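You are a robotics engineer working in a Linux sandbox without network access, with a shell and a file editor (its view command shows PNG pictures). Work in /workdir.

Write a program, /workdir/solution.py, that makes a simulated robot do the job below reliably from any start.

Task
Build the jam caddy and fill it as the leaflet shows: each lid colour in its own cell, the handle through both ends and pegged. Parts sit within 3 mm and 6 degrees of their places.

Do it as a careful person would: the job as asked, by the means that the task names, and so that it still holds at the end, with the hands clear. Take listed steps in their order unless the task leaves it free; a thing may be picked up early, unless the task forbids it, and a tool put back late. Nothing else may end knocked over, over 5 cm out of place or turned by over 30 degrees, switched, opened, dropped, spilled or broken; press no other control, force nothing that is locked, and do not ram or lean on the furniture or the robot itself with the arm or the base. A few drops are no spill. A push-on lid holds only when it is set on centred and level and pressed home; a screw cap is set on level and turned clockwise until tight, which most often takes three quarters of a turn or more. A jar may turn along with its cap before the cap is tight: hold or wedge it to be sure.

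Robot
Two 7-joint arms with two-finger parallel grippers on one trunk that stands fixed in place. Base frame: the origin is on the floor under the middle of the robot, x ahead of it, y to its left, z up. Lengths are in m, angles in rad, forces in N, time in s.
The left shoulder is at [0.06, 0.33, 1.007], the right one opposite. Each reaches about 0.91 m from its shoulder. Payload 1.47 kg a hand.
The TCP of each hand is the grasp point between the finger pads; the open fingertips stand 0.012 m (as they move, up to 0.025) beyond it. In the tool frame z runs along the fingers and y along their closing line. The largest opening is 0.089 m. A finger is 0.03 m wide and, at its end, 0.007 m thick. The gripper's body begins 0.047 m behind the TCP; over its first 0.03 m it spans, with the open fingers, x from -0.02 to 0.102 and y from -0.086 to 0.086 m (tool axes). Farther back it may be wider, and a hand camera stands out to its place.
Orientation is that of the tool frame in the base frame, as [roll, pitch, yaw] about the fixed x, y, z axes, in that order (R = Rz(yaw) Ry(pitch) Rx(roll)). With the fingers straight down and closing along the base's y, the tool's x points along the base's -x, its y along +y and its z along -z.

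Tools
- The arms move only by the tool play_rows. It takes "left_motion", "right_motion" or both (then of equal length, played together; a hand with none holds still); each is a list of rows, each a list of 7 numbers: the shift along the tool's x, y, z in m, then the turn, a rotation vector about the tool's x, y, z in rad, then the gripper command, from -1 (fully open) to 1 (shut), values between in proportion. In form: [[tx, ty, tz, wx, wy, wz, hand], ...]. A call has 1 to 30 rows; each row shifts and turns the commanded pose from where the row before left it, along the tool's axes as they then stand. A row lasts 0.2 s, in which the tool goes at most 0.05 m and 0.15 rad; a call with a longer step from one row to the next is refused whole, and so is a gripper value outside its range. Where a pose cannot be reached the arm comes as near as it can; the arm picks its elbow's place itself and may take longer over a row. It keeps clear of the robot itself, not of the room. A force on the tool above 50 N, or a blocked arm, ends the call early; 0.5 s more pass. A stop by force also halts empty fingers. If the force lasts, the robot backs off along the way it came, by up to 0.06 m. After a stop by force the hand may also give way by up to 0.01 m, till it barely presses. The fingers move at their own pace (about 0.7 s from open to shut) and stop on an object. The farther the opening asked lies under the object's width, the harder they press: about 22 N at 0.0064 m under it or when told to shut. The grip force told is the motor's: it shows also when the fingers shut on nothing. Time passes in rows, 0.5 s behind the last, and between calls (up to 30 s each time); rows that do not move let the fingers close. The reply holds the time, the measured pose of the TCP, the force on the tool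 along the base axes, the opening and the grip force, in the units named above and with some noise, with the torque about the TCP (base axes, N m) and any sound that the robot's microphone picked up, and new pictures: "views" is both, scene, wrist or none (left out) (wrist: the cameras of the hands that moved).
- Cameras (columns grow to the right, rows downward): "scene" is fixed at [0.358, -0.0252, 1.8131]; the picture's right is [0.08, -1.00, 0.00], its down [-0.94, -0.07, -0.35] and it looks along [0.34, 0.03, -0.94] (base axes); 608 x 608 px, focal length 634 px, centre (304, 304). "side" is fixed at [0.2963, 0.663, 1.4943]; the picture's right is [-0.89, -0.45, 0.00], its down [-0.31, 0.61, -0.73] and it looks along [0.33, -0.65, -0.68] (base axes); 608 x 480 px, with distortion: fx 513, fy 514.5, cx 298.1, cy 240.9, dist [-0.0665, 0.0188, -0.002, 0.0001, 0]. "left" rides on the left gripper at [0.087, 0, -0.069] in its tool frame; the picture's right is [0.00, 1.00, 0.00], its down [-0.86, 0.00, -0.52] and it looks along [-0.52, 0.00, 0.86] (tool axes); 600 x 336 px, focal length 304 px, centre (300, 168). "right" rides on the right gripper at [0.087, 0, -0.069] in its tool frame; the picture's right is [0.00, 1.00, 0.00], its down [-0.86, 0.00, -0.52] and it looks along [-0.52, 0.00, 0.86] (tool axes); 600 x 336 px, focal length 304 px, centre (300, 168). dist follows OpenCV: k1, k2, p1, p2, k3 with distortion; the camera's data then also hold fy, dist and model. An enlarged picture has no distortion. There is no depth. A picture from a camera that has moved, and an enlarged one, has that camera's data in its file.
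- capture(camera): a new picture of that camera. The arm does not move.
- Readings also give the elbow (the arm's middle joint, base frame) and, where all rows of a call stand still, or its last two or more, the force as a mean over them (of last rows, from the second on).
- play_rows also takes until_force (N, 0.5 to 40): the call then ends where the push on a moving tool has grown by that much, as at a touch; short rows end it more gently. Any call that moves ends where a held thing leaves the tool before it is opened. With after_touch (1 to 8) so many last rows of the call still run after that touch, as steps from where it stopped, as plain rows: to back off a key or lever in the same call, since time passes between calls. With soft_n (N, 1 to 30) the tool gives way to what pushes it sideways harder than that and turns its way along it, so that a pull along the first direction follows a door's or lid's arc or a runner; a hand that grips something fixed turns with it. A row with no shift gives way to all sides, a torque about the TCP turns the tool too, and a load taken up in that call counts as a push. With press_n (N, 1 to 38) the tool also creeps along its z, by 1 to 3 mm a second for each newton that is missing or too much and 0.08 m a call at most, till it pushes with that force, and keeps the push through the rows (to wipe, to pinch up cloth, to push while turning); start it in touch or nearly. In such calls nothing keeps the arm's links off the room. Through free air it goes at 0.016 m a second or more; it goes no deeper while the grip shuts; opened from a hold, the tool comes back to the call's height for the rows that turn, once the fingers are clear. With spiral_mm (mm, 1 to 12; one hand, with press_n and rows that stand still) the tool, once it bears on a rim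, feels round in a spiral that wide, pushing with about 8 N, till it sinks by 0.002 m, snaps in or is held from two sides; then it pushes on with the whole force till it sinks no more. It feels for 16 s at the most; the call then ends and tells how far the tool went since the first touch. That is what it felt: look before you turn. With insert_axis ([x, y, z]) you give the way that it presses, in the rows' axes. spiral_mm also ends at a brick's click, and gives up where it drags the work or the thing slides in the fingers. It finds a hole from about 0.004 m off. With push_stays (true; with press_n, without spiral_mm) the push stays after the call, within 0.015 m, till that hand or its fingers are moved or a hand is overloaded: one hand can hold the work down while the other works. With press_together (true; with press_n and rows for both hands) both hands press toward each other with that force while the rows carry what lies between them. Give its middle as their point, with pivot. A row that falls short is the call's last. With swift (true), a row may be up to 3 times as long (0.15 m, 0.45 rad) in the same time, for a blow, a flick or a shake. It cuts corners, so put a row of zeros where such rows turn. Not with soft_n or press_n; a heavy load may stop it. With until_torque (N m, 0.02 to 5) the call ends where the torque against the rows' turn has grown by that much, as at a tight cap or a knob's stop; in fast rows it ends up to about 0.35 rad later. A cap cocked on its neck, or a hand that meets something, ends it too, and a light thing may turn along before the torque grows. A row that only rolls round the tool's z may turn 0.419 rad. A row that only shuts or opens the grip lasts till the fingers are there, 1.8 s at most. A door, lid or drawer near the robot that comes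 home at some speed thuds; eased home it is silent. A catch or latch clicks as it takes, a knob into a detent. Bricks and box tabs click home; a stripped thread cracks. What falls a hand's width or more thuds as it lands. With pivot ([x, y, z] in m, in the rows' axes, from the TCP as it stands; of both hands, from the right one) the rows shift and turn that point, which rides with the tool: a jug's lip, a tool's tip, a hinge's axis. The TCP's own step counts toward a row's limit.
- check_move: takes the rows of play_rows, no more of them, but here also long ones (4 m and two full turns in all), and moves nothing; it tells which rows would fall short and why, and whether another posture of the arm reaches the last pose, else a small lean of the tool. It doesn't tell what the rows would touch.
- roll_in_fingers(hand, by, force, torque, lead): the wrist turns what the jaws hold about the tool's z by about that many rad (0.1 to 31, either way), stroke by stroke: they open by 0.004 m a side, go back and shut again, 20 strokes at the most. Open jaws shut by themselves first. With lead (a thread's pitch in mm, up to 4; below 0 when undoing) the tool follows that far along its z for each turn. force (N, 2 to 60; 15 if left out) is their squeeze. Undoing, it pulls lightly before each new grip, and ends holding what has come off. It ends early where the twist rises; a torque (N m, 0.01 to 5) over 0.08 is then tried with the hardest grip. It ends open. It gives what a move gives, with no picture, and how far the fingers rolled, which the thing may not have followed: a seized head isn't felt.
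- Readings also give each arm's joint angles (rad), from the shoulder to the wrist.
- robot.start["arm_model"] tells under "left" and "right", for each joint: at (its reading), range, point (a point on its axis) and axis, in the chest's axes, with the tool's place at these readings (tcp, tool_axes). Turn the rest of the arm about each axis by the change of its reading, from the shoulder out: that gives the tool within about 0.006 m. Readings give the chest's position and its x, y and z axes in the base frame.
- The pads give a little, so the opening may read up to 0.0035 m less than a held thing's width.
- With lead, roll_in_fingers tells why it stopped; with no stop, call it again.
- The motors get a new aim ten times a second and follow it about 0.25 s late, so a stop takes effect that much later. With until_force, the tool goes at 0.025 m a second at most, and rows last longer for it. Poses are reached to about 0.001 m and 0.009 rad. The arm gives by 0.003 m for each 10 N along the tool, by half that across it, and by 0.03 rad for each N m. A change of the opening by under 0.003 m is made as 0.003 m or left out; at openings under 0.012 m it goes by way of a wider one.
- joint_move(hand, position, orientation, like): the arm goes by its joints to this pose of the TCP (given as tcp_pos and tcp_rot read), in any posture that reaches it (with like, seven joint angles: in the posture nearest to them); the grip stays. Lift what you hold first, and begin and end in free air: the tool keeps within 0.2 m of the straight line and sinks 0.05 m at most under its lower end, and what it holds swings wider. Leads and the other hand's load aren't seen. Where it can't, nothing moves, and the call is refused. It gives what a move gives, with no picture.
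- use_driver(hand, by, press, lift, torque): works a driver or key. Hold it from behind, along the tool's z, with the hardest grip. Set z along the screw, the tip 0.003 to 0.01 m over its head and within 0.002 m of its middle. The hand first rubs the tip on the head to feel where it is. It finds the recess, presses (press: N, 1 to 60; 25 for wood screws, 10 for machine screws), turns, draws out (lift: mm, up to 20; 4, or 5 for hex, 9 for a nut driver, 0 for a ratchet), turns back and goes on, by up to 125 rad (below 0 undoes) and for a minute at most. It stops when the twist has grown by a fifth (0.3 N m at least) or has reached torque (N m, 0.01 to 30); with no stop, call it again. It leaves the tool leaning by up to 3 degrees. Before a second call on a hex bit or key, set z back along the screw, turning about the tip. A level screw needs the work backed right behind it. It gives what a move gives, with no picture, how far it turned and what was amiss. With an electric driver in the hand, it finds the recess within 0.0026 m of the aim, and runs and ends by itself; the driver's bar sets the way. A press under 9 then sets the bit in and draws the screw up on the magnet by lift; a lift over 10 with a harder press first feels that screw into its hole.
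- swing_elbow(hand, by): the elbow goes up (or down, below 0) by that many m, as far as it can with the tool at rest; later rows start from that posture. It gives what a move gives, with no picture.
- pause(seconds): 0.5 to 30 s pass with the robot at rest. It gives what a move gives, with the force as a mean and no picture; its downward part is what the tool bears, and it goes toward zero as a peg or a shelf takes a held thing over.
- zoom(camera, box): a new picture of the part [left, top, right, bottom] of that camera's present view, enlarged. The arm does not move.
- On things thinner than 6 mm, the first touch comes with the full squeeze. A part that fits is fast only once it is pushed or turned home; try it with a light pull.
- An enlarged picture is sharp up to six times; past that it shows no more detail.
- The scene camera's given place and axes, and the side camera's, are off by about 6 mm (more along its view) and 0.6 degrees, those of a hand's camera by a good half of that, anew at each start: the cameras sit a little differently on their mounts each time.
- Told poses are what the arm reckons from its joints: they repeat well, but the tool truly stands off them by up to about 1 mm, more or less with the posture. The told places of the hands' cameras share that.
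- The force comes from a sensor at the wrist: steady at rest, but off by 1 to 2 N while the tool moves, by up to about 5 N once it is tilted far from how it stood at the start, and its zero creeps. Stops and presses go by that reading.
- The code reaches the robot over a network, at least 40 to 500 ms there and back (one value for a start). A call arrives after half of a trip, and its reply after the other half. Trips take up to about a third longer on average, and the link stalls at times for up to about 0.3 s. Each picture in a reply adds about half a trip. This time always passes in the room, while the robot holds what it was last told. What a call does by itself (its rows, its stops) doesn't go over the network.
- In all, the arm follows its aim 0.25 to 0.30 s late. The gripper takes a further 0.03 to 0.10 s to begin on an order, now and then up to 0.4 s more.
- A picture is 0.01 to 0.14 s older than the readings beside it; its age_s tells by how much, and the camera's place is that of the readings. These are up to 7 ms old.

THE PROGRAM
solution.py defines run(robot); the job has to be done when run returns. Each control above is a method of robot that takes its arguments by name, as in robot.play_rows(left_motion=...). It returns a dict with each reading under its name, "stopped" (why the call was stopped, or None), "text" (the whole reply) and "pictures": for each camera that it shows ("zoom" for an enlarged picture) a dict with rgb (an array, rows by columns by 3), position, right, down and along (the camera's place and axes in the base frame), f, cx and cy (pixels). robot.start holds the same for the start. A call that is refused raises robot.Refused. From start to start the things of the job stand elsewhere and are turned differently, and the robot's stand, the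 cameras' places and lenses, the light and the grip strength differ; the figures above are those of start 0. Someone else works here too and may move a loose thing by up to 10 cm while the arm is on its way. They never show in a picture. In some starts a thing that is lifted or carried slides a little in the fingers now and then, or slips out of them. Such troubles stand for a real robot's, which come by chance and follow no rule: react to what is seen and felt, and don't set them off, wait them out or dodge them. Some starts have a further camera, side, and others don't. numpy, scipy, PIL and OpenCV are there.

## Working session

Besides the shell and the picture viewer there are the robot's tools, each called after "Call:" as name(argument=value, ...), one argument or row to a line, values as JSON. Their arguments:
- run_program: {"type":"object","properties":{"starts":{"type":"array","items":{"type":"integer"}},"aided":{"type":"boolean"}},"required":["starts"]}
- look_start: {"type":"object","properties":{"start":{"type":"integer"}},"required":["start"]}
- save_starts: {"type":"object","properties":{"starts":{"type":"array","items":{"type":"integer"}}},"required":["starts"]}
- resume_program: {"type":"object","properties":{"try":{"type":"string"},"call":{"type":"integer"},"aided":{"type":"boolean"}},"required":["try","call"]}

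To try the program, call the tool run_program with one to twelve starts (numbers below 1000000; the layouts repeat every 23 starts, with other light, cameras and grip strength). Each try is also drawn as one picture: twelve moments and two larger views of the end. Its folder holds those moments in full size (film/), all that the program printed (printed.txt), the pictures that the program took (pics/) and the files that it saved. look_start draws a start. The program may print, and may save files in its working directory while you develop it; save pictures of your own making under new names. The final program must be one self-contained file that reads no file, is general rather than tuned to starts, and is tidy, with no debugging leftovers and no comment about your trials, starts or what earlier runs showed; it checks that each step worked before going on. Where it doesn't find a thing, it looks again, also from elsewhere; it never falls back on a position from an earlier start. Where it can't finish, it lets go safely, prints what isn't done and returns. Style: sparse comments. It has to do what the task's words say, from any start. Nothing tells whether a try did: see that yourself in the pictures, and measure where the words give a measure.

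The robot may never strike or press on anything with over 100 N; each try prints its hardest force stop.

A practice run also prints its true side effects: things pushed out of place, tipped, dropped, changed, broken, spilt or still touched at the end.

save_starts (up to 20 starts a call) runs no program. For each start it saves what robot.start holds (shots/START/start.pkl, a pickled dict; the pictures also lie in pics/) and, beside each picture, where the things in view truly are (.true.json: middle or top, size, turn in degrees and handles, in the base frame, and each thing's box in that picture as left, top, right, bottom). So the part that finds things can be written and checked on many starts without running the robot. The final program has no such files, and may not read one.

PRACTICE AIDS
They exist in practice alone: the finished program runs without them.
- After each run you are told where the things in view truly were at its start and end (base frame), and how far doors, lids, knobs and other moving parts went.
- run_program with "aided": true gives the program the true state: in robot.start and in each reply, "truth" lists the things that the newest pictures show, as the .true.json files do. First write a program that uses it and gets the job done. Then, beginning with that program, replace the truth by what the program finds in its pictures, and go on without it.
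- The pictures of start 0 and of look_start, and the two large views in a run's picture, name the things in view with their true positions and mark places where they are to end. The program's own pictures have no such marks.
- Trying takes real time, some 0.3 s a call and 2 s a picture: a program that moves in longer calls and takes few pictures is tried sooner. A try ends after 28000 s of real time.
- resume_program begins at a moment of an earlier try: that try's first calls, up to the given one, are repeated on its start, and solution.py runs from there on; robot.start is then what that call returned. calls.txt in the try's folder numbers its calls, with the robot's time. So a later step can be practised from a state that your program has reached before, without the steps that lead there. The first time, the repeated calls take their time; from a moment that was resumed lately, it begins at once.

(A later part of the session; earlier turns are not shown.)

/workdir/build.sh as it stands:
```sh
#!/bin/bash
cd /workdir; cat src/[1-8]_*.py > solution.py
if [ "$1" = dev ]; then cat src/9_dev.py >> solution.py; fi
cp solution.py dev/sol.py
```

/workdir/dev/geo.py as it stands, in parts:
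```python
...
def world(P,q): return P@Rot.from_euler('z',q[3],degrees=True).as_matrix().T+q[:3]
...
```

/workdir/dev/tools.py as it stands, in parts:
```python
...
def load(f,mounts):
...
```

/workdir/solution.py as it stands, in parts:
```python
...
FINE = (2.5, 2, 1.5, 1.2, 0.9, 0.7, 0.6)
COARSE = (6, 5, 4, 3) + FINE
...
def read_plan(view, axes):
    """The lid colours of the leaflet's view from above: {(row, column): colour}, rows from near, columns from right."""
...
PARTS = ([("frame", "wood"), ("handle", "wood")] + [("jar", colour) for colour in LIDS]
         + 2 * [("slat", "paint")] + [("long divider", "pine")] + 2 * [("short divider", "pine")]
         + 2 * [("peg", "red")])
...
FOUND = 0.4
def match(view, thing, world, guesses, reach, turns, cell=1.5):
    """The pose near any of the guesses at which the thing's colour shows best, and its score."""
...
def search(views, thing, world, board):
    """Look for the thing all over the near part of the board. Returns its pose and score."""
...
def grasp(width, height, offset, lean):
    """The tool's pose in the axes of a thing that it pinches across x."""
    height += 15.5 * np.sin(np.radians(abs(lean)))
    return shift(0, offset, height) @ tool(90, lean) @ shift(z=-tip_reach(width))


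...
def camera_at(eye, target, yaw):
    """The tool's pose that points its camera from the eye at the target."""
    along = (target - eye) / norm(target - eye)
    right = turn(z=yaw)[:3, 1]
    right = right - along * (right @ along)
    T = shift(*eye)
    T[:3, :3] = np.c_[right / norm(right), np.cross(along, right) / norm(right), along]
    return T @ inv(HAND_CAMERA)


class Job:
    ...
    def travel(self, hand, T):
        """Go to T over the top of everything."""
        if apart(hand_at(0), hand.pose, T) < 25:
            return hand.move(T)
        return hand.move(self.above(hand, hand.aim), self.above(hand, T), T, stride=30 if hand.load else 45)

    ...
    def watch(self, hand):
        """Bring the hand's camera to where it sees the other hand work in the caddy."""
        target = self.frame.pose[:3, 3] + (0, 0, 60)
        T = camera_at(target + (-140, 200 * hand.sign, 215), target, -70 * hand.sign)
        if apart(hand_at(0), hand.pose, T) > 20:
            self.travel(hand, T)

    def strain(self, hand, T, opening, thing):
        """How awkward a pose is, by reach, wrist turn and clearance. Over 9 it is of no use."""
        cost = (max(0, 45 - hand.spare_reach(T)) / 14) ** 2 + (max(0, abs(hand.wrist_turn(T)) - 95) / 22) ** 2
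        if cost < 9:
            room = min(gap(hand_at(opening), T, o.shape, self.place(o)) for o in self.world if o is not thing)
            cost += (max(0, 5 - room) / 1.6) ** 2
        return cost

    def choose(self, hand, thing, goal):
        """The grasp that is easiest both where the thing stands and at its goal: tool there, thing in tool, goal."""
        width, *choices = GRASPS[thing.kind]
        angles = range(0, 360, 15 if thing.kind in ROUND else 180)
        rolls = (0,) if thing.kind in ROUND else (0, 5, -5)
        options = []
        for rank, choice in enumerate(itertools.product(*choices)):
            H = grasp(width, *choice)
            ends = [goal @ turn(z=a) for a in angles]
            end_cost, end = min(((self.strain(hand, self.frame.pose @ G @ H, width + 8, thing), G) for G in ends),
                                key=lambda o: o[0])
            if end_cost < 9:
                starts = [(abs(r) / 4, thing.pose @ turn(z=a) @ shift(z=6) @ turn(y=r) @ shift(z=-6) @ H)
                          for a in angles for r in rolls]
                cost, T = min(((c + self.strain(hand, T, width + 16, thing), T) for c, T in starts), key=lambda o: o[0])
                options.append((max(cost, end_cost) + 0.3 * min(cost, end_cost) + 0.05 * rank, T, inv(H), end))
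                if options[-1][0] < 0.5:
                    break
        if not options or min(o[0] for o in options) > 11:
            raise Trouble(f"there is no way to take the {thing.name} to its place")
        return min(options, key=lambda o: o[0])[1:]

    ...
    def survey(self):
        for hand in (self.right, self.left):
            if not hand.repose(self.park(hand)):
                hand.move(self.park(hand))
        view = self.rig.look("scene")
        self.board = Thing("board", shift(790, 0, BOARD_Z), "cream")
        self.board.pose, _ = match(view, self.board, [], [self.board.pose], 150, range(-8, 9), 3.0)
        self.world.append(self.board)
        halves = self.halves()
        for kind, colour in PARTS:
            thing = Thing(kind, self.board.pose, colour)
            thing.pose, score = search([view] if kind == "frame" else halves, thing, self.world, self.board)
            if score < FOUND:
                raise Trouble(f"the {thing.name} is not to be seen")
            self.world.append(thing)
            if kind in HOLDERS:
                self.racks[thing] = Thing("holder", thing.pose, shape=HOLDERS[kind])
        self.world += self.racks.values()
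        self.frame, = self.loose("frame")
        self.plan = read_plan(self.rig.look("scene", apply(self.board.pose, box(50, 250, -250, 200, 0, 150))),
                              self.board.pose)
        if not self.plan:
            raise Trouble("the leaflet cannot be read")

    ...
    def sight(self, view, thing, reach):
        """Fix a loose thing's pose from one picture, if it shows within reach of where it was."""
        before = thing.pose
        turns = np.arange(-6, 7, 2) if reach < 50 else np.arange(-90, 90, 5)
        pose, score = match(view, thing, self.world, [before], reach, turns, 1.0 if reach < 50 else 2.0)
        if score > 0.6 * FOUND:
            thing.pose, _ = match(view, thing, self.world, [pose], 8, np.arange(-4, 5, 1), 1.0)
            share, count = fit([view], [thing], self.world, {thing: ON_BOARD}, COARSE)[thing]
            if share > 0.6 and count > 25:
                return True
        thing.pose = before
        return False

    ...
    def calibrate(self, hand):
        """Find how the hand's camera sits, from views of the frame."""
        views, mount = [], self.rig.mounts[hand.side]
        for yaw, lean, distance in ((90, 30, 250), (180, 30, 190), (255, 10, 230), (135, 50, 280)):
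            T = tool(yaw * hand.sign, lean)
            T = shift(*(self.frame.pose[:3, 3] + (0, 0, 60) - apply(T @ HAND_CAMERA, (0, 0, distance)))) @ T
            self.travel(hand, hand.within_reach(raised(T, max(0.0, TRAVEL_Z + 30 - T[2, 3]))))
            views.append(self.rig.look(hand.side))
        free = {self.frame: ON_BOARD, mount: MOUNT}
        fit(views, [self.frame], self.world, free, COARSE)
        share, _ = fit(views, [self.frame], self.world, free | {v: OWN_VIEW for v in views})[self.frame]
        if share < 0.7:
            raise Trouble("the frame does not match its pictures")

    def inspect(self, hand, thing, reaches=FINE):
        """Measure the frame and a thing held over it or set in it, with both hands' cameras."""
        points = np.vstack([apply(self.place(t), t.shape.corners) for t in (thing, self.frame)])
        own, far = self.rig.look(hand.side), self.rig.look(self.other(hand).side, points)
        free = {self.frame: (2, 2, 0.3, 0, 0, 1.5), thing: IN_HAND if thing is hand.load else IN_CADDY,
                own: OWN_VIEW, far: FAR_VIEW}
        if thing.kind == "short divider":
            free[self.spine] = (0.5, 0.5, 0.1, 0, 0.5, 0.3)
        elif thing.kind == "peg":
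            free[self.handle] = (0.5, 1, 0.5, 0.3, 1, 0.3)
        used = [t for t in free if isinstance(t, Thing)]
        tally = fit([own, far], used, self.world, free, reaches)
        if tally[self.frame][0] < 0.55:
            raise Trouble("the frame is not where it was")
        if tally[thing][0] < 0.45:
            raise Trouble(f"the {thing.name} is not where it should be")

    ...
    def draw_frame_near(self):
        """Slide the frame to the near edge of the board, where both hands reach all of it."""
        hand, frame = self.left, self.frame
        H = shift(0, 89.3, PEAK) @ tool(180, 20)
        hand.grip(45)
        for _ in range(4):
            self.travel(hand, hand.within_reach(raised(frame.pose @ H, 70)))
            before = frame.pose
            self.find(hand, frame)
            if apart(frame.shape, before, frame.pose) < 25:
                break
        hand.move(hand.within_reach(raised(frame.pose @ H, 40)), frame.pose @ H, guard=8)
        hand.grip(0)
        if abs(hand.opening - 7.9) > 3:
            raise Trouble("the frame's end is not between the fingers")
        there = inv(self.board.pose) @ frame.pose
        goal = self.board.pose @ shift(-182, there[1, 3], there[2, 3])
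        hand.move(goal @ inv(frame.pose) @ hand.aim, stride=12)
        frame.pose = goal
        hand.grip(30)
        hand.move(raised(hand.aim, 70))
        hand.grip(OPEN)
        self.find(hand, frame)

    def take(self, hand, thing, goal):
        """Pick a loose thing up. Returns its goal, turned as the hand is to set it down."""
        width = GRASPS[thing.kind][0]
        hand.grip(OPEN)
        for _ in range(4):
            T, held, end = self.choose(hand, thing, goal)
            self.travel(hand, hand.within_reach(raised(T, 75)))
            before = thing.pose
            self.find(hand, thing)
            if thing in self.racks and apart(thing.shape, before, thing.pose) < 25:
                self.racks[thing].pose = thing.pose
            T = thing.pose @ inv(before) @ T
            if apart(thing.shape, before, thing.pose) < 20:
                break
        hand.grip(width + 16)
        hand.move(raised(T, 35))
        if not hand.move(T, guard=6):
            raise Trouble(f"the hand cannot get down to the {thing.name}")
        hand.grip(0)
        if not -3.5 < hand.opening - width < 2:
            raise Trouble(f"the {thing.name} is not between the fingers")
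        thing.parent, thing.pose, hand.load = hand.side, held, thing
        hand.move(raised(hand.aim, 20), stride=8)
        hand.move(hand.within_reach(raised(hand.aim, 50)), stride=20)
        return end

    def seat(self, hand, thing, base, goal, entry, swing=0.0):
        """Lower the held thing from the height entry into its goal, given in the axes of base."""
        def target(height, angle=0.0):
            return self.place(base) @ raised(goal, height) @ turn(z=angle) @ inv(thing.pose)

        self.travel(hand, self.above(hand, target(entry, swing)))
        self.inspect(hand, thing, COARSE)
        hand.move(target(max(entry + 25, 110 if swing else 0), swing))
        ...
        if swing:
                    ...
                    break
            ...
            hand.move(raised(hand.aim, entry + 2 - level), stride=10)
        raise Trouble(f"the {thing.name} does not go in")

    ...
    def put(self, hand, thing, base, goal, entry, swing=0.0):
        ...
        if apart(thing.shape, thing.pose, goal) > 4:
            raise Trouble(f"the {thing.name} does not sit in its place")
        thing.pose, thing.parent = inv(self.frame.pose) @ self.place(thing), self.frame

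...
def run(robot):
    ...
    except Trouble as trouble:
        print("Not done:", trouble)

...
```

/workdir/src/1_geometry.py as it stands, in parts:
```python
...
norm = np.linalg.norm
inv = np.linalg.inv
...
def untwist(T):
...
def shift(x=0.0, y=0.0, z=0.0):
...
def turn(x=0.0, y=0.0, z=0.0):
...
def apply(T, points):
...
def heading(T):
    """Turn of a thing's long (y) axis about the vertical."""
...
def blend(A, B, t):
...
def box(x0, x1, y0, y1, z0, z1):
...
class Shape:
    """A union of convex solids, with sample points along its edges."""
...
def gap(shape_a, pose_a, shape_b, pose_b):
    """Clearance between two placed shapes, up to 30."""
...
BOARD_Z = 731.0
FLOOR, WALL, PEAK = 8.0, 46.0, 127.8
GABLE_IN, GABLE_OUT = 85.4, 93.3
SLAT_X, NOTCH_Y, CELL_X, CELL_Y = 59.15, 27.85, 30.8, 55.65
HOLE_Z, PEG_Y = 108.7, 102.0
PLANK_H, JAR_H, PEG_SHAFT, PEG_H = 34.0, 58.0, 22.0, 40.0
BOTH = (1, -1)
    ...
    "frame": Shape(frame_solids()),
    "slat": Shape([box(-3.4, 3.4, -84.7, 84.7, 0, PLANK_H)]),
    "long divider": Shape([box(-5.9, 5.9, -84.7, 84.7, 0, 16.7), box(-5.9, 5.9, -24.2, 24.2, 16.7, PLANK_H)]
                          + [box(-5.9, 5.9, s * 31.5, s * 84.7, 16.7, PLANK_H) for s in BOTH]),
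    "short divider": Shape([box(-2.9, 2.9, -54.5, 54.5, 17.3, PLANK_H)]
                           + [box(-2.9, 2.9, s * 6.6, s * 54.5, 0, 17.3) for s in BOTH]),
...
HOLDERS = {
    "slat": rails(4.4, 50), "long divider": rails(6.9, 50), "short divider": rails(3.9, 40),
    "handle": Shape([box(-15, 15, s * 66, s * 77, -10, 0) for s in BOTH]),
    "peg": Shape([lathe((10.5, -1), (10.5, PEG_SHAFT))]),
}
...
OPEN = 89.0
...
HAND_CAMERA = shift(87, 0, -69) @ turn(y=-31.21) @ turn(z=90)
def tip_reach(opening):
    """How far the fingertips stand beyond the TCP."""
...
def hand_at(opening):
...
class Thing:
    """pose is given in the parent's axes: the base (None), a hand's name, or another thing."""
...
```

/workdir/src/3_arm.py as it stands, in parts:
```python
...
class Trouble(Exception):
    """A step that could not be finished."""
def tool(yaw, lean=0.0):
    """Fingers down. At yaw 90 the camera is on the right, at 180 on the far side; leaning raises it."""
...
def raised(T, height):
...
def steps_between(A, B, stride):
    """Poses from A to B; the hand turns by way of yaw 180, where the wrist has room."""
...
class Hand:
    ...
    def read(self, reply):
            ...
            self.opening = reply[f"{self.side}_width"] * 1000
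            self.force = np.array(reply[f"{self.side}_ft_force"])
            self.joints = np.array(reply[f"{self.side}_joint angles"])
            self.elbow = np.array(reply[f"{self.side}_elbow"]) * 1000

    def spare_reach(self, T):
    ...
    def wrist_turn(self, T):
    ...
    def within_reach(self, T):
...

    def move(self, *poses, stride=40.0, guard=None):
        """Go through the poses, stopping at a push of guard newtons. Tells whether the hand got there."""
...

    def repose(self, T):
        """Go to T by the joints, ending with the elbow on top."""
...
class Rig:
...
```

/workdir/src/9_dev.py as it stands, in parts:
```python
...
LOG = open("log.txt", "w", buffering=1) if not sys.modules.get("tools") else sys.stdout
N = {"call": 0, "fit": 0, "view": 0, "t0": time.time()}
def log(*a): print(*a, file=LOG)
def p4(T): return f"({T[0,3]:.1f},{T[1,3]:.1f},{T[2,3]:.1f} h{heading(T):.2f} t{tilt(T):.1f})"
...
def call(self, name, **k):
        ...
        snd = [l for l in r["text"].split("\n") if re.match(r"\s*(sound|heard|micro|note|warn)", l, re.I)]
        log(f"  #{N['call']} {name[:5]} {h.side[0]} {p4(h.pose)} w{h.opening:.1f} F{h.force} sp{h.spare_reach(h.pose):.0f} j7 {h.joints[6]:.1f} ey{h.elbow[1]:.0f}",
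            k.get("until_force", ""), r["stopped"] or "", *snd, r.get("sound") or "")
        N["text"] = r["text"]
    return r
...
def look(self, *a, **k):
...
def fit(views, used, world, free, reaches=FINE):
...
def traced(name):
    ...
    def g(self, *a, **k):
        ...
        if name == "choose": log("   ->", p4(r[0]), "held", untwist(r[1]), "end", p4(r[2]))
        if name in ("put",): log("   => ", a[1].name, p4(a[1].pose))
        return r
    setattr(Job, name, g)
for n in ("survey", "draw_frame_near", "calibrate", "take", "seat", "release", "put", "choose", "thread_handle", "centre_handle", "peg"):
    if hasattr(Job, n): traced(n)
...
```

```bash
cd /workdir && python3 - <<'EOF'
import re
p='src/1_geometry.py'; s=open(p).read()
s=s.replace('''    "slat": Shape([box(-3.4, 3.4, -84.7, 84.7, 0, PLANK_H)]),
''','''    "slat": Shape([np.vstack([box(-3.4, 3.4, -83.7, 83.7, 1, 33), box(-2.4, 2.4, -84.7, 84.7, 1, 33),
                              box(-2.4, 2.4, -83.7, 83.7, 0, PLANK_H)])]),
''')
open(p,'w').write(s)

p='src/3_arm.py'; s=open(p).read()
a=s.index("    def move(self"); b=s.index("    def repose(")
s=s[:a]+'''    def play(self, steps, **options):
        rows = [[*map(float, s[:3] / 1000), *map(float, np.radians(s[3:])), self.command] for s in steps]
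        return self.rig.call("play_rows", **{f"{self.side}_motion": rows}, **options)["stopped"]

    def move(self, *poses, stride=40.0, guard=None, rest=0):
        """Go through the poses, stopping at a push of guard newtons. Tells whether the hand got there."""
        path = [self.aim]
        for T in poses:
            path += steps_between(path[-1], T, stride)
        steps = [untwist(inv(A) @ B) for A, B in zip(path, path[1:])] + rest * [np.zeros(6)]
        options = {"until_force": guard} if guard else {}
        stopped = any(self.play(steps[i:i + 30], **options) for i in range(0, len(steps), 30))
        passed = [blend(A, B, t) for A, B in zip(path, path[1:]) for t in np.linspace(0, 1, 41)] if stopped else path[-1:]
        aim = min(passed, key=lambda T: norm(untwist(inv(T) @ self.pose)))
        miss = untwist(inv(aim) @ self.pose)
        on_track = norm(miss[:3]) < 3 and norm(miss[3:]) < 1.5
        self.aim = aim if on_track else self.pose
        return on_track and not stopped

    def step(self, by, **options):
        return self.move(shift(*by) @ self.aim, **options)

    def trim(self, T, point):
        """Bring a point of the tool as near to its place as the arm's steps of a millimetre allow."""
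        for _ in range(3):
            angles = untwist(T @ inv(self.pose))[3:]
            angles[np.abs(angles) < 0.3] = 0
            swing = turn(*angles)
            off = apply(T, point) - self.pose[:3, 3] - apply(swing, self.pose[:3, :3] @ point)
            off = np.where(np.abs(off) < 0.6, 0, np.round(off))
            if not (off.any() or angles.any()):
                break
            self.move(shift(*(self.aim[:3, 3] + off)) @ swing @ shift(*-self.aim[:3, 3]) @ self.aim, guard=5)

    def feel(self):
        """Force and torque at rest."""
        self.play(np.zeros((3, 6)))
        return self.wrench

    def grip(self, opening):
        self.command = float(np.clip(1 - 2 * opening / OPEN, -1, 1))
        self.play(np.zeros((1, 6)))

'''+s[b:]
s=s.replace('''            self.force = np.array(reply[f"{self.side}_ft_force"])
''','''            self.wrench = np.r_[reply[f"{self.side}_ft_force"], reply[f"{self.side}_wrist_torque"]]
''')
open(p,'w').write(s)
EOF
cat > src/5_job.py <<'EOF'
# ---------------------------------------------------------------- the job

# Width between the pads, then the choices: fingertip height, offset along the thing, lean of the hand.
GRASPS = {
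    "slat": (6.8, (15,), (0,), (25, 20, 15, 30)),
    "long divider": (11.8, (15,), (0, -8), (20, 15, 25)),
    "short divider": (5.8, (15,), (31, 27, 35), (20, 15, 25)),
    "jar": (45.0, (43, 46, 48), (0,), (10, 0, 20)),
    "handle": (16.0, (-2, 2), (95,), (10, 0, 20)),
    "peg": (14.0, (24, 26), (0, 6), (20, 10, 30)),
}
# Heights over its place: where a thing is aimed from, and where it meets a rim.
RIMS = {"slat": (42, 38), "long divider": (42, 38), "short divider": (38, 34, 17), "jar": (44, 36), "peg": (27, 21)}
NUDGES = ((1, 0), (-1, 0), (0, 1), (0, -1), (1, 1), (-1, -1), (-1, 1), (1, -1), (2, 0), (-2, 0), (0, 2), (0, -2))
ROUND = ("jar", "peg")
ON_BOARD, IN_CADDY, IN_HAND = (6, 6, 0.5, 0, 0, 3), (1.5, 1.5, 2, 1, 1, 1), (0.4, 3, 3, 3, 0.5, 0.3)
OWN_VIEW, FAR_VIEW = (0.3, 0.3, 0.3, 0.04, 0.04, 0.04), (1, 1, 1, 0.1, 0.1, 0.1)
HAND_MOUNT, SCENE_MOUNT = (3, 3, 3, 0.4, 0.4, 0.4), (6, 6, 10, 0.6, 0.6, 0.6)
TRAVEL_Z = BOARD_Z + PEAK + 25
DOWN = np.array([0.0, 0.0, -1.0])


def grasp(width, height, offset, lean):
    """The tool's pose in the axes of a thing that it pinches across x."""
    height += 15.5 * np.sin(np.radians(abs(lean)))
    return shift(0, offset, height) @ tool(90, lean) @ shift(z=-tip_reach(width))


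def apart(shape, A, B):
    return norm(apply(A, shape.corners) - apply(B, shape.corners), axis=1).max()


def camera_at(eye, target, yaw):
    """The tool's pose that points its camera from the eye at the target."""
    along = (target - eye) / norm(target - eye)
    right = turn(z=yaw)[:3, 1]
    right = right - along * (right @ along)
    T = shift(*eye)
    T[:3, :3] = np.c_[right / norm(right), np.cross(along, right) / norm(right), along]
    return T @ inv(HAND_CAMERA)


class Job:
    def __init__(self, robot):
        self.rig = Rig(robot)
        self.left, self.right = self.rig.hands.values()
        self.world, self.racks = [], {}

    def other(self, hand):
        return self.right if hand is self.left else self.left

    def place(self, thing):
        if thing.parent is None:
            return thing.pose
        if isinstance(thing.parent, str):
            return self.rig.hands[thing.parent].pose @ thing.pose
        return self.place(thing.parent) @ thing.pose

    def loose(self, kind, colour=None):
        return [t for t in self.world if t.kind == kind and t.parent is None and colour in (None, t.colour)]

    # ------------------------------------------------------------ moving

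    def above(self, hand, T):
        hang = 30.0 if hand.load is None else -apply(T @ hand.load.pose, hand.load.shape.corners)[:, 2].min() + T[2, 3]
        return hand.within_reach(raised(T, max(0.0, TRAVEL_Z + hang - T[2, 3])))

    def travel(self, hand, T):
        """Go to T over the top of everything."""
        if apart(hand_at(0), hand.pose, T) < 25:
            return hand.move(T)
        return hand.move(self.above(hand, hand.aim), self.above(hand, T), T, stride=30 if hand.load else 45)

    def park(self, hand):
        return shift(400, 150 * hand.sign, 850) @ tool(180 - 90 * hand.sign)

    def watch(self, hand, aside=0.0):
        """Bring the hand's camera to where it sees the other hand work in the caddy."""
        target = self.frame.pose[:3, 3] + (0, aside * hand.sign, 60 + 0.3 * aside)
        T = camera_at(target + (-140, (200 + 0.5 * aside) * hand.sign, 215 - 0.3 * aside), target, -70 * hand.sign)
        if apart(hand_at(0), hand.pose, T) > 20:
            self.travel(hand, T)

    def strain(self, hand, T, opening, thing):
        """How awkward a pose is, by reach, wrist turn and clearance. Over 9 it is of no use."""
        cost = (max(0, 45 - hand.spare_reach(T)) / 14) ** 2 + (max(0, abs(hand.wrist_turn(T)) - 95) / 22) ** 2
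        if cost < 9:
            other = self.other(hand)
            room = min(gap(hand_at(opening), T, hand_at(other.opening), other.pose) - 15,
                       *(gap(hand_at(opening), T, o.shape, self.place(o)) for o in self.world if o is not thing))
            cost += (max(0, 5 - room) / 1.6) ** 2
        return cost

    def choose(self, hand, thing, goal):
        """The grasp that is easiest both where the thing stands and at its goal: tool there, thing in tool, goal."""
        width, *choices = GRASPS[thing.kind]
        angles = range(0, 360, 15 if thing.kind in ROUND else 180)
        rolls = (0,) if thing.kind in ROUND else (0, 5, -5)
        options = []
        for rank, choice in enumerate(itertools.product(*choices)):
            H = grasp(width, *choice)
            ends = [goal] if thing.kind == "handle" else [goal @ turn(z=a) for a in angles]
            end_cost, end = min(((self.strain(hand, self.frame.pose @ G @ H, width + 8, thing), G) for G in ends),
                                key=lambda o: o[0])
            if end_cost < 9:
                starts = [(abs(r) / 4, thing.pose @ turn(z=a) @ shift(z=6) @ turn(y=r) @ shift(z=-6) @ H)
                          for a in angles for r in rolls]
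                cost, T = min(((c + self.strain(hand, T, width + 16, thing), T) for c, T in starts), key=lambda o: o[0])
                options.append((max(cost, end_cost) + 0.3 * min(cost, end_cost) + 0.05 * rank, T, inv(H), end))
                if options[-1][0] < 0.5:
                    break
        if not options or min(o[0] for o in options) > 11:
            raise Trouble(f"there is no way to take the {thing.name} to its place")
        return min(options, key=lambda o: o[0])[1:]

    # ------------------------------------------------------------ seeing

    def survey(self):
        for hand in (self.right, self.left):
            if not hand.repose(self.park(hand)):
                hand.move(self.park(hand))
        view = self.rig.look("scene")
        self.board = Thing("board", shift(790, 0, BOARD_Z), "cream")
        self.board.pose, _ = match(view, self.board, [], [self.board.pose], 150, range(-8, 9), 3.0)
        self.world.append(self.board)
        halves = self.halves()
        for kind, colour in PARTS:
            thing = Thing(kind, self.board.pose, colour)
            thing.pose, score = search([view] if kind == "frame" else halves, thing, self.world, self.board)
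            if score < FOUND:
                raise Trouble(f"the {thing.name} is not to be seen")
            self.world.append(thing)
            if kind in HOLDERS:
                self.racks[thing] = Thing("holder", thing.pose, shape=HOLDERS[kind])
        self.world += self.racks.values()
        self.frame, = self.loose("frame")
        self.plan = read_plan(self.rig.look("scene", apply(self.board.pose, box(50, 250, -250, 200, 0, 150))),
                              self.board.pose)
        if not self.plan:
            raise Trouble("the leaflet cannot be read")

    def halves(self):
        return [self.rig.look("scene", apply(self.board.pose, box(-260, 60, -20 * s, 470 * s, 0, 40))) for s in BOTH]

    def sight(self, view, thing, reach):
        """Fix a loose thing's pose from one picture, if it shows within reach of where it was."""
        before = thing.pose
        turns = np.arange(-6, 7, 2) if reach < 50 else np.arange(-90, 90, 5)
        pose, score = match(view, thing, self.world, [before], reach, turns, 1.0 if reach < 50 else 2.0)
        if score > 0.6 * FOUND:
            thing.pose, _ = match(view, thing, self.world, [pose], 8, np.arange(-4, 5, 1), 1.0)
            share, count = fit([view], [thing], self.world, {thing: ON_BOARD}, COARSE)[thing]
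            if share > 0.6 and count > 25:
                return True
        thing.pose = before
        return False

    def find(self, hand, thing):
        view = self.rig.look(hand.side)
        if self.sight(view, thing, 30) or self.sight(view, thing, 130):
            return
        raise Trouble(f"the {thing.name} is not to be seen")

    def calibrate(self, hand):
        """Find how the hand's camera sits, from views of the frame."""
        views, mount = [], self.rig.mounts[hand.side]
        for yaw, lean, distance in ((90, 30, 250), (180, 30, 190), (255, 10, 230), (135, 50, 280)):
            T = tool(yaw * hand.sign, lean)
            T = shift(*(self.frame.pose[:3, 3] + (0, 0, 60) - apply(T @ HAND_CAMERA, (0, 0, distance)))) @ T
            self.travel(hand, hand.within_reach(raised(T, max(0.0, TRAVEL_Z + 30 - T[2, 3]))))
            views.append(self.rig.look(hand.side))
        free = {self.frame: ON_BOARD, mount: HAND_MOUNT}
        fit(views, [self.frame], self.world, free, COARSE)
        share, _ = fit(views, [self.frame], self.world, free | {v: OWN_VIEW for v in views})[self.frame]
        if share < 0.7:
            raise Trouble("the frame does not match its pictures")

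    def calibrate_scene(self):
        """Find how the scene camera sits, and correct what it showed of the loose things."""
        frame, mount = self.frame, self.rig.mounts["scene"]
        view = self.rig.look("scene", apply(frame.pose, 1.3 * frame.shape.corners))
        seen, _ = match(view, frame, self.world, [frame.pose], 30, np.arange(-2, 3), 1.0)
        error = shift(*(frame.pose - seen)[:3, 3])
        mount.pose = inv(view.told) @ error @ view.pose
        for thing in self.world:
            if thing.parent is None and thing is not frame:
                thing.pose = error @ thing.pose
        fit([view], [frame], self.world, {mount: SCENE_MOUNT}, COARSE)

    def inspect(self, hand, thing, reaches=FINE):
        """Measure the frame and a thing held over it or set in it, with three cameras."""
        points = np.vstack([apply(self.place(t), t.shape.corners) for t in (thing, self.frame)])
        views = [self.rig.look(hand.side), self.rig.look(self.other(hand).side, points), self.rig.look("scene", points)]
        free = {self.frame: (2, 2, 0.3, 0, 0, 1.5), thing: IN_HAND if thing is hand.load else IN_CADDY}
        if thing.kind == "short divider":
            free[self.spine] = (0.5, 0.5, 0.1, 0, 0.5, 0.3)
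        elif thing.kind == "peg":
            free[self.handle] = (0.5, 1, 0.5, 0.3, 1, 0.3)
        tally = fit(views, list(free), self.world, free | dict(zip(views, (OWN_VIEW, FAR_VIEW, FAR_VIEW))), reaches)
        if tally[self.frame][0] < 0.5:
            raise Trouble("the frame is not where it was")
        if tally[thing][0] < 0.45:
            raise Trouble(f"the {thing.name} is not where it should be")

    # ------------------------------------------------------------ steps

    def draw_frame_near(self):
        """Slide the frame to the near edge of the board, where both hands reach all of it."""
        frame, hand = self.frame, None
        for _ in range(4):
            goal = shift(*apply(self.board.pose, (-180, 0, 0))[:2], frame.pose[2, 3])
            frame.pose = frame.pose @ turn(z=180 * round(heading(frame.pose) / 180))
            options = [(h, shift(0, 89.3 * h.sign, PEAK) @ tool(180, lean))
                       for lean in (20, 30, 40, 50) for h in (hand or self.left, self.other(hand or self.left))]
            chosen, H = max(options, key=lambda o: min(40, o[0].spare_reach(frame.pose @ o[1])))
            if hand not in (None, chosen):
                self.travel(hand, self.park(hand))
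            hand = chosen
            self.travel(hand, hand.within_reach(raised(frame.pose @ H, 70)))
            before = frame.pose
            self.find(hand, frame)
            if apart(frame.shape, before, frame.pose) < 25:
                break
        hand.grip(45)
        hand.move(hand.within_reach(raised(frame.pose @ H, 40)), frame.pose @ H, guard=8)
        hand.grip(0)
        if abs(hand.opening - 7.9) > 3:
            raise Trouble("the frame's end is not between the fingers")
        goal[2, 3] = frame.pose[2, 3]
        hand.move(goal @ inv(frame.pose) @ hand.aim, stride=12)
        frame.pose = goal
        hand.grip(30)
        hand.move(raised(hand.aim, 70))
        hand.grip(OPEN)
        self.find(hand, frame)
        return hand

    def take(self, hand, thing, goal):
        """Pick a loose thing up. Returns its goal, turned as the hand is to set it down."""
        width = GRASPS[thing.kind][0]
        for _ in range(4):
            T, held, end = self.choose(hand, thing, goal)
            self.travel(hand, hand.within_reach(raised(T, 75)))
            before = thing.pose
            self.find(hand, thing)
            if thing in self.racks and apart(thing.shape, before, thing.pose) < 25:
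                self.racks[thing].pose = thing.pose
            T = thing.pose @ inv(before) @ T
            if apart(thing.shape, before, thing.pose) < 20:
                break
        hand.grip(width + 16)
        hand.move(raised(T, 35))
        if not hand.move(T, guard=6):
            raise Trouble(f"the hand cannot get down to the {thing.name}")
        hand.grip(0)
        if not -3.5 < hand.opening - width < 2:
            raise Trouble(f"the {thing.name} is not between the fingers")
        thing.parent, thing.pose, hand.load = hand.side, held, thing
        hand.move(raised(hand.aim, 25), stride=8)
        hand.move(hand.within_reach(raised(hand.aim, 50)), stride=20)
        return end

    def line_up(self, hand, thing, where, point=(0, 0, 0)):
        """Look and correct until the held thing stands at where(), judged at that point of it."""
        for _ in range(3):
            self.inspect(hand, thing)
            off = apart(thing.shape, self.place(thing), where())
            if off > 2.5:
                hand.move(where() @ inv(thing.pose), guard=5)
            hand.trim(where() @ inv(thing.pose), apply(thing.pose, point))
            if off < 4:
                break

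    def ease(self, hand, way, lead):
        """Feel the held thing past a rim that lies lead ahead; where it catches, try beside."""
        start, calm, across = hand.aim, hand.feel(), np.eye(3)[np.abs(way) < 0.5]
        nudges, aside, depth, clear = iter(NUDGES), np.zeros(3), lead + 2, 0
        path = []
        while clear < 2:
            arrived = hand.move(*path, shift(*(aside + depth * way)) @ start, stride=3, guard=3, rest=3)
            change = hand.wrench - calm
            if arrived and abs(change[:3] @ way) < 0.6 and norm(change[3:]) < 0.045:
                clear, depth, path = clear + (not path), depth + 2, []
                continue
            nudge = next(nudges, None)
            if nudge is None:
                return False
            back = hand.aim if arrived else shift(*(-2 * way)) @ hand.aim
            path = [back, shift(*(nudge @ across - aside)) @ back]
            aside, clear = nudge @ across, 0
        return True

    def seat(self, hand, thing, base, goal, last=0.0, swing=0.0):
        """Lower the held thing to the height last over its goal, which is given in the axes of base."""
        entry, *rims = RIMS[thing.kind]

        def over(height, angle=0.0):
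            return self.place(base) @ raised(goal, height) @ turn(z=angle)

        def level():
            return (inv(over(0)) @ self.place(thing))[2, 3]

        self.travel(hand, self.above(hand, over(entry, swing) @ inv(thing.pose)))
        self.inspect(hand, thing, COARSE)
        hand.move(over(110 if swing else entry + 20, swing) @ inv(thing.pose))
        hand.move(over(entry + 1, swing) @ inv(thing.pose), guard=5)
        if swing:
            self.inspect(hand, thing)
            hand.move(over(entry + 1) @ inv(thing.pose), guard=5)
        for _ in range(3):
            self.line_up(hand, thing, lambda: over(entry))
            if all(self.ease(hand, DOWN, round(level() - rim)) for rim in rims):
                hand.step(DOWN * (level() - last + (0 if last else 2)), stride=10, guard=6)
                if level() < last + 1.5:
                    return
            hand.step(DOWN * (level() - entry - 3), stride=10)
            self.inspect(hand, thing, COARSE)
        raise Trouble(f"the {thing.name} does not go in")

    def release(self, hand, thing, base):
        thing.pose, thing.parent, hand.load = inv(self.place(base)) @ self.place(thing), base, None
        hand.grip(GRASPS[thing.kind][0] + 8)
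        hand.move(hand.within_reach(raised(hand.aim, 50)), stride=15)
        hand.grip(OPEN)

    def confirm(self, hand, thing, goal):
        self.inspect(hand, thing, COARSE)
        if apart(thing.shape, thing.pose, goal) > 4:
            raise Trouble(f"the {thing.name} does not sit in its place")
        thing.pose, thing.parent = inv(self.frame.pose) @ self.place(thing), self.frame

    def put(self, hand, thing, base, goal, swing=0.0):
        self.watch(self.other(hand))
        into_frame = inv(self.frame.pose) @ self.place(base)
        goal = inv(into_frame) @ self.take(hand, thing, into_frame @ goal)
        self.seat(hand, thing, base, goal, swing=swing)
        self.release(hand, thing, base)
        self.confirm(hand, thing, goal)

    def thread_handle(self):
        """Pass the handle through both ends from the right."""
        hand, bar = self.right, self.handle
        goal, tip = shift(z=HOLE_Z - 8) @ turn(z=180), (0, -119, 8)

        def short_by(distance):
            return self.frame.pose @ shift(y=-distance) @ goal

        def left_to_go():
            return (inv(short_by(0)) @ self.place(bar))[1, 3]

        self.watch(self.left)
        self.take(hand, bar, shift(y=-18) @ goal)
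        self.travel(hand, short_by(119 + GABLE_OUT + 25) @ inv(bar.pose))
        self.inspect(hand, bar, COARSE)
        for face in (119 + GABLE_OUT, 119 - GABLE_IN):
            hand.move(short_by(face + 6) @ inv(bar.pose), stride=10, guard=8)
            for _ in range(3):
                self.line_up(hand, bar, lambda: short_by(face + 4), tip)
                if self.ease(hand, self.frame.pose[:3, 1], round(left_to_go() - face + 2)):
                    break
                hand.step(self.frame.pose[:3, 1] * (left_to_go() - face - 6))
            else:
                raise Trouble("the handle does not go through")
        hand.step(self.frame.pose[:3, 1] * (left_to_go() - 18), stride=5, guard=8)
        if left_to_go() > 22:
            raise Trouble("the handle does not go through")

        bar.pose, bar.parent = inv(self.frame.pose) @ self.place(bar), self.frame
        hand.grip(26)
        hand.step(self.frame.pose[:3, 1] * -20)
        hand.grip(0)
        bar.pose, bar.parent = inv(hand.pose) @ self.place(bar), hand.side
        for _ in range(4):
            hand.step(self.frame.pose[:3, 1] * round(left_to_go()), stride=5, guard=10)
            self.inspect(hand, bar)
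            if abs(left_to_go()) < 0.7:
                break
        self.release(hand, bar, self.frame)
        self.confirm(hand, bar, goal)

    def pin(self, peg, side):
        """Start the peg in the handle's hole on that side, let it go and press it home."""
        hand, bar = self.left, self.handle
        self.watch(self.right, aside=90 if side < 0 else 0)
        into_frame = inv(self.frame.pose) @ self.place(bar)
        home = shift(0, side * PEG_Y * np.sign(into_frame[1, 1]), 16 - PEG_SHAFT)
        goal = inv(into_frame) @ self.take(hand, peg, into_frame @ raised(home, 10)) @ shift(z=-10)
        self.seat(hand, peg, bar, goal, last=10)
        self.release(hand, peg, bar)
        peg.pose = goal
        self.inspect(hand, peg, COARSE)
        yaw = heading(hand.aim)
        hand.grip(0)
        top = shift(*apply(self.place(bar) @ goal, (0, 0, PEG_H))) @ tool(yaw, 15) @ shift(z=-tip_reach(0))
        hand.move(hand.within_reach(raised(top, 25)))
        hand.move(raised(top, -3), stride=5, guard=12)
        hand.move(hand.within_reach(raised(hand.aim, 50)))
        hand.grip(OPEN)
        self.confirm(hand, peg, goal)

    def nearest(self, kind):
        return min(self.loose(kind), key=lambda t: t.pose[0, 3])

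    def run(self):
        self.survey()
        first = self.draw_frame_near()
        self.calibrate(first)
        self.watch(first)
        self.calibrate_scene()
        self.calibrate(self.other(first))
        for side in BOTH:
            self.put(self.left, self.nearest("slat"), self.frame, shift(side * SLAT_X, 0, FLOOR))
        self.spine = self.nearest("long divider")
        self.put(self.left, self.spine, self.frame, shift(z=FLOOR), swing=22)
        for side in BOTH:
            self.put(self.left, self.nearest("short divider"), self.spine, shift(y=-side * NOTCH_Y) @ turn(z=90))
        for (row, column), colour in self.plan.items():
            self.put(self.right, self.loose("jar", colour)[0], self.frame,
                     shift((2 * row - 1) * CELL_X, (column - 1) * CELL_Y, FLOOR))
        self.handle, = self.loose("handle")
        self.thread_handle()
        for side in BOTH:
            self.pin(self.nearest("peg"), side)
        for hand in (self.right, self.left):
            self.travel(hand, self.park(hand))


def run(robot):
    try:
        Job(robot).run()
    except Trouble as trouble:
        print("Not done:", trouble)


EOF
python3 - <<'EOF'
p='/workdir/src/9_dev.py'; s=open(p).read()
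s=s.replace("F{h.force}","F{h.wrench[:3]} T{h.wrench[3:]}").replace('r["stopped"] or ""','(r["stopped"] or "")[:75]')
s=s.replace('''        N["text"] = r["text"]''','''        N["text"] = r["text"]; TXT.write(f"#{N['call']} {sorted(set(r) - set(self.robot.start))} {r['text']}\\n")''')
s=s.replace('''N = {"call"''','''TXT = open("texts.txt", "w", buffering=1) if not sys.modules.get("tools") else None
N = {"call"''')
s=s.replace('''("survey", "draw_frame_near", "calibrate", "take", "seat", "release", "put", "choose", "thread_handle", "centre_handle", "peg")''','''("survey", "draw_frame_near", "calibrate", "calibrate_scene", "take", "seat", "release", "put", "choose", "thread_handle", "pin", "line_up", "ease", "confirm")''')
s=s.replace('''        if name in ("put",): log("   => ", a[1].name, p4(a[1].pose))''','''        if name == "confirm": log("   => ", a[1].name, p4(a[1].pose))
        if name == "line_up": log("   lined", untwist(inv(a[2]()) @ self.place(a[1])))
        if name == "ease": log("   eased", r)''')
open(p,'w').write(s)
EOF
./build.sh dev && python3 -c "import ast;ast.parse(open('solution.py').read())"
```

```text
(no output)
```

Call:
run_program(
  starts=[0,1,2,3],
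)

```text
start 0: the program ran to its end; ended at 331 s after 223 calls; force stops 0; side effects: none; picture: runs/013_start0/film.png
truly, at the start (base frame, m): caddy frame middle [0.746, 0.0, 0.795], turned -91.0 degrees; side slat middle [0.6, 0.302, 0.748], turned -91.0 degrees; side slat middle [0.655, 0.301, 0.748], turned -91.0 degrees; long divider middle [0.713, 0.3, 0.748], turned -91.0 degrees; short divider middle [0.772, 0.37, 0.748], turned -91.0 degrees; short divider middle [0.771, 0.225, 0.748], turned -91.0 degrees; strawberry jam jar middle [0.683, -0.294, 0.76], turned -116.0 degrees; apricot jam jar middle [0.597, -0.378, 0.76], turned -99.0 degrees; plum jam jar middle [0.684, -0.209, 0.76], turned -82.0 degrees; gooseberry jam jar middle [0.598, -0.293, 0.76], turned -115.0 degrees; blueberry jam jar middle [0.682, -0.379, 0.76], turned -98.0 degrees; lemon jam jar middle [0.599, -0.208, 0.76], turned -81.0 degrees; handle bar middle [0.763, -0.29, 0.749], turned -91.0 degrees; peg middle [0.603, 0.162, 0.752], turned -91.0 degrees; peg middle [0.673, 0.161, 0.752], turned -91.0 degrees
truly, at the end (base frame, m): caddy frame middle [0.634, -0.011, 0.795], turned -89.0 degrees; side slat middle [0.694, -0.01, 0.756], turned -89.0 degrees; side slat middle [0.575, -0.013, 0.756], turned -89.0 degrees; long divider middle [0.634, -0.012, 0.756], turned -89.0 degrees; short divider middle [0.772, 0.37, 0.748], turned -91.0 degrees; short divider middle [0.771, 0.225, 0.748], turned -91.0 degrees; strawberry jam jar middle [0.683, -0.294, 0.76], turned -116.0 degrees; apricot jam jar middle [0.597, -0.378, 0.76], turned -99.0 degrees; plum jam jar middle [0.684, -0.209, 0.76], turned -82.0 degrees; gooseberry jam jar middle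 [0.598, -0.293, 0.76], turned -115.0 degrees; blueberry jam jar middle [0.682, -0.379, 0.76], turned -98.0 degrees; lemon jam jar middle [0.599, -0.208, 0.76], turned -81.0 degrees; handle bar middle [0.763, -0.29, 0.749], turned -91.0 degrees; peg middle [0.603, 0.162, 0.752], turned -91.0 degrees; peg middle [0.673, 0.161, 0.752], turned -91.0 degrees; cream work board middle [0.806, -0.001, 0.738], turned -91.0 degrees
Not done: there is no way to take the short divider to its place

start 1: the program ran to its end; ended at 203 s after 153 calls; force stops 0; side effects: none; picture: runs/013_start1/film.png
truly, at the start (base frame, m): caddy frame middle [0.743, 0.02, 0.795], turned -87.0 degrees; side slat middle [0.576, 0.311, 0.748], turned -87.0 degrees; side slat middle [0.631, 0.314, 0.748], turned -87.0 degrees; long divider middle [0.689, 0.317, 0.748], turned -87.0 degrees; short divider middle [0.743, 0.391, 0.748], turned -87.0 degrees; short divider middle [0.752, 0.246, 0.748], turned -87.0 degrees; strawberry jam jar middle [0.7, -0.278, 0.76], turned -112.0 degrees; apricot jam jar middle [0.62, -0.368, 0.76], turned -95.0 degrees; plum jam jar middle [0.695, -0.193, 0.76], turned -78.0 degrees; gooseberry jam jar middle [0.615, -0.283, 0.76], turned -111.0 degrees; blueberry jam jar middle [0.705, -0.363, 0.76], turned -94.0 degrees; lemon jam jar middle [0.61, -0.198, 0.76], turned -77.0 degrees; handle bar middle [0.779, -0.268, 0.749], turned -87.0 degrees; peg middle [0.589, 0.171, 0.752], turned -87.0 degrees; peg middle [0.659, 0.175, 0.752], turned -87.0 degrees
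truly, at the end (base frame, m): caddy frame middle [0.62, 0.012, 0.795], turned -89.0 degrees; side slat middle [0.679, 0.012, 0.756], turned -89.0 degrees; side slat middle [0.561, 0.012, 0.756], turned -89.0 degrees; long divider middle [0.619, 0.012, 0.756], turned -89.0 degrees; short divider middle [0.743, 0.391, 0.748], turned -87.0 degrees; short divider middle [0.752, 0.246, 0.748], turned -87.0 degrees; strawberry jam jar middle [0.7, -0.278, 0.76], turned -112.0 degrees; apricot jam jar middle [0.62, -0.368, 0.76], turned -95.0 degrees; plum jam jar middle [0.695, -0.193, 0.76], turned -78.0 degrees; gooseberry jam jar middle [0.615, -0.283, 0.76], turned -111.0 degrees; blueberry jam jar middle [0.705, -0.363, 0.76], turned -94.0 degrees; lemon jam jar middle [0.61, -0.198, 0.76], turned -77.0 degrees; handle bar middle [0.779, -0.268, 0.749], turned -87.0 degrees; peg middle [0.589, 0.171, 0.752], turned -87.0 degrees; peg middle [0.659, 0.175, 0.752], turned -87.0 degrees; cream work board middle [0.803, 0.023, 0.738], turned -87.0 degrees
Not done: there is no way to take the short divider to its place

start 2: the program ran to its end; ended at 260 s after 157 calls; force stops 0; side effects: none; picture: runs/013_start2/film.png
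truly, at the start (base frame, m): caddy frame middle [0.716, 0.061, 0.795], turned -89.0 degrees; side slat middle [0.559, 0.357, 0.748], turned -89.0 degrees; side slat middle [0.614, 0.359, 0.748], turned -89.0 degrees; long divider middle [0.672, 0.36, 0.748], turned -89.0 degrees; short divider middle [0.73, 0.431, 0.748], turned -89.0 degrees; short divider middle [0.733, 0.286, 0.748], turned -89.0 degrees; strawberry jam jar middle [0.662, -0.236, 0.76], turned -114.0 degrees; apricot jam jar middle [0.579, -0.322, 0.76], turned -97.0 degrees; plum jam jar middle [0.66, -0.151, 0.76], turned -80.0 degrees; gooseberry jam jar middle [0.577, -0.237, 0.76], turned -113.0 degrees; blueberry jam jar middle [0.664, -0.321, 0.76], turned -96.0 degrees; lemon jam jar middle [0.575, -0.152, 0.76], turned -79.0 degrees; handle bar middle [0.742, -0.229, 0.749], turned -89.0 degrees; peg middle [0.567, 0.218, 0.752], turned -89.0 degrees; peg middle [0.637, 0.219, 0.752], turned -89.0 degrees
truly, at the end (base frame, m): caddy frame middle [0.589, 0.053, 0.795], turned -89.0 degrees; side slat middle [0.648, 0.053, 0.756], turned 91.0 degrees; side slat middle [0.53, 0.052, 0.756], turned 91.0 degrees; long divider middle [0.589, 0.053, 0.756], turned 91.0 degrees; short divider middle [0.73, 0.431, 0.748], turned -89.0 degrees; short divider middle [0.733, 0.286, 0.748], turned -89.0 degrees; strawberry jam jar middle [0.662, -0.236, 0.76], turned -114.0 degrees; apricot jam jar middle [0.579, -0.322, 0.76], turned -97.0 degrees; plum jam jar middle [0.66, -0.151, 0.76], turned -80.0 degrees; gooseberry jam jar middle [0.577, -0.237, 0.76], turned -113.0 degrees; blueberry jam jar middle [0.664, -0.321, 0.76], turned -96.0 degrees; lemon jam jar middle [0.575, -0.152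, 0.76], turned -79.0 degrees; handle bar middle [0.742, -0.229, 0.749], turned -89.0 degrees; peg middle [0.567, 0.218, 0.752], turned -89.0 degrees; peg middle [0.637, 0.219, 0.752], turned -89.0 degrees; cream work board middle [0.776, 0.062, 0.738], turned -89.0 degrees
Not done: there is no way to take the short divider to its place

start 3: the program ran to its end; ended at 165 s after 103 calls; force stops 0; side effects: none; picture: runs/013_start3/film.png
truly, at the start (base frame, m): caddy frame middle [0.745, -0.028, 0.795], turned -92.0 degrees; side slat middle [0.606, 0.277, 0.748], turned -92.0 degrees; side slat middle [0.661, 0.275, 0.748], turned -92.0 degrees; long divider middle [0.719, 0.273, 0.748], turned -92.0 degrees; short divider middle [0.78, 0.341, 0.748], turned -92.0 degrees; short divider middle [0.775, 0.196, 0.748], turned -92.0 degrees; strawberry jam jar middle [0.675, -0.321, 0.76], turned -117.0 degrees; apricot jam jar middle [0.587, -0.403, 0.76], turned -100.0 degrees; plum jam jar middle [0.678, -0.236, 0.76], turned -83.0 degrees; gooseberry jam jar middle [0.59, -0.318, 0.76], turned -116.0 degrees; blueberry jam jar middle [0.672, -0.406, 0.76], turned -99.0 degrees; lemon jam jar middle [0.593, -0.233, 0.76], turned -82.0 degrees; handle bar middle [0.755, -0.318, 0.749], turned -92.0 degrees; peg middle [0.606, 0.137, 0.752], turned -92.0 degrees; peg middle [0.676, 0.135, 0.752], turned -92.0 degrees
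truly, at the end (base frame, m): caddy frame middle [0.636, -0.009, 0.795], turned -90.0 degrees; side slat middle [0.695, -0.009, 0.756], turned -90.0 degrees; side slat middle [0.63, 0.173, 0.748], turned -93.0 degrees; long divider middle [0.719, 0.273, 0.748], turned -92.0 degrees; short divider middle [0.78, 0.341, 0.748], turned -92.0 degrees; short divider middle [0.775, 0.196, 0.748], turned -92.0 degrees; strawberry jam jar middle [0.675, -0.321, 0.76], turned -117.0 degrees; apricot jam jar middle [0.587, -0.403, 0.76], turned -100.0 degrees; plum jam jar middle [0.678, -0.236, 0.76], turned -83.0 degrees; gooseberry jam jar middle [0.59, -0.318, 0.76], turned -116.0 degrees; blueberry jam jar middle [0.672, -0.406, 0.76], turned -99.0 degrees; lemon jam jar middle [0.593, -0.233, 0.76], turned -82.0 degrees; handle bar middle [0.755, -0.318, 0.749], turned -92.0 degrees; peg middle [0.606, 0.137, 0.752], turned -92.0 degrees; peg middle [0.676, 0.135, 0.752], turned -92.0 degrees; cream work board middle [0.805, -0.03, 0.738], turned -92.0 degrees
Not done: the slat is not where it should be
```

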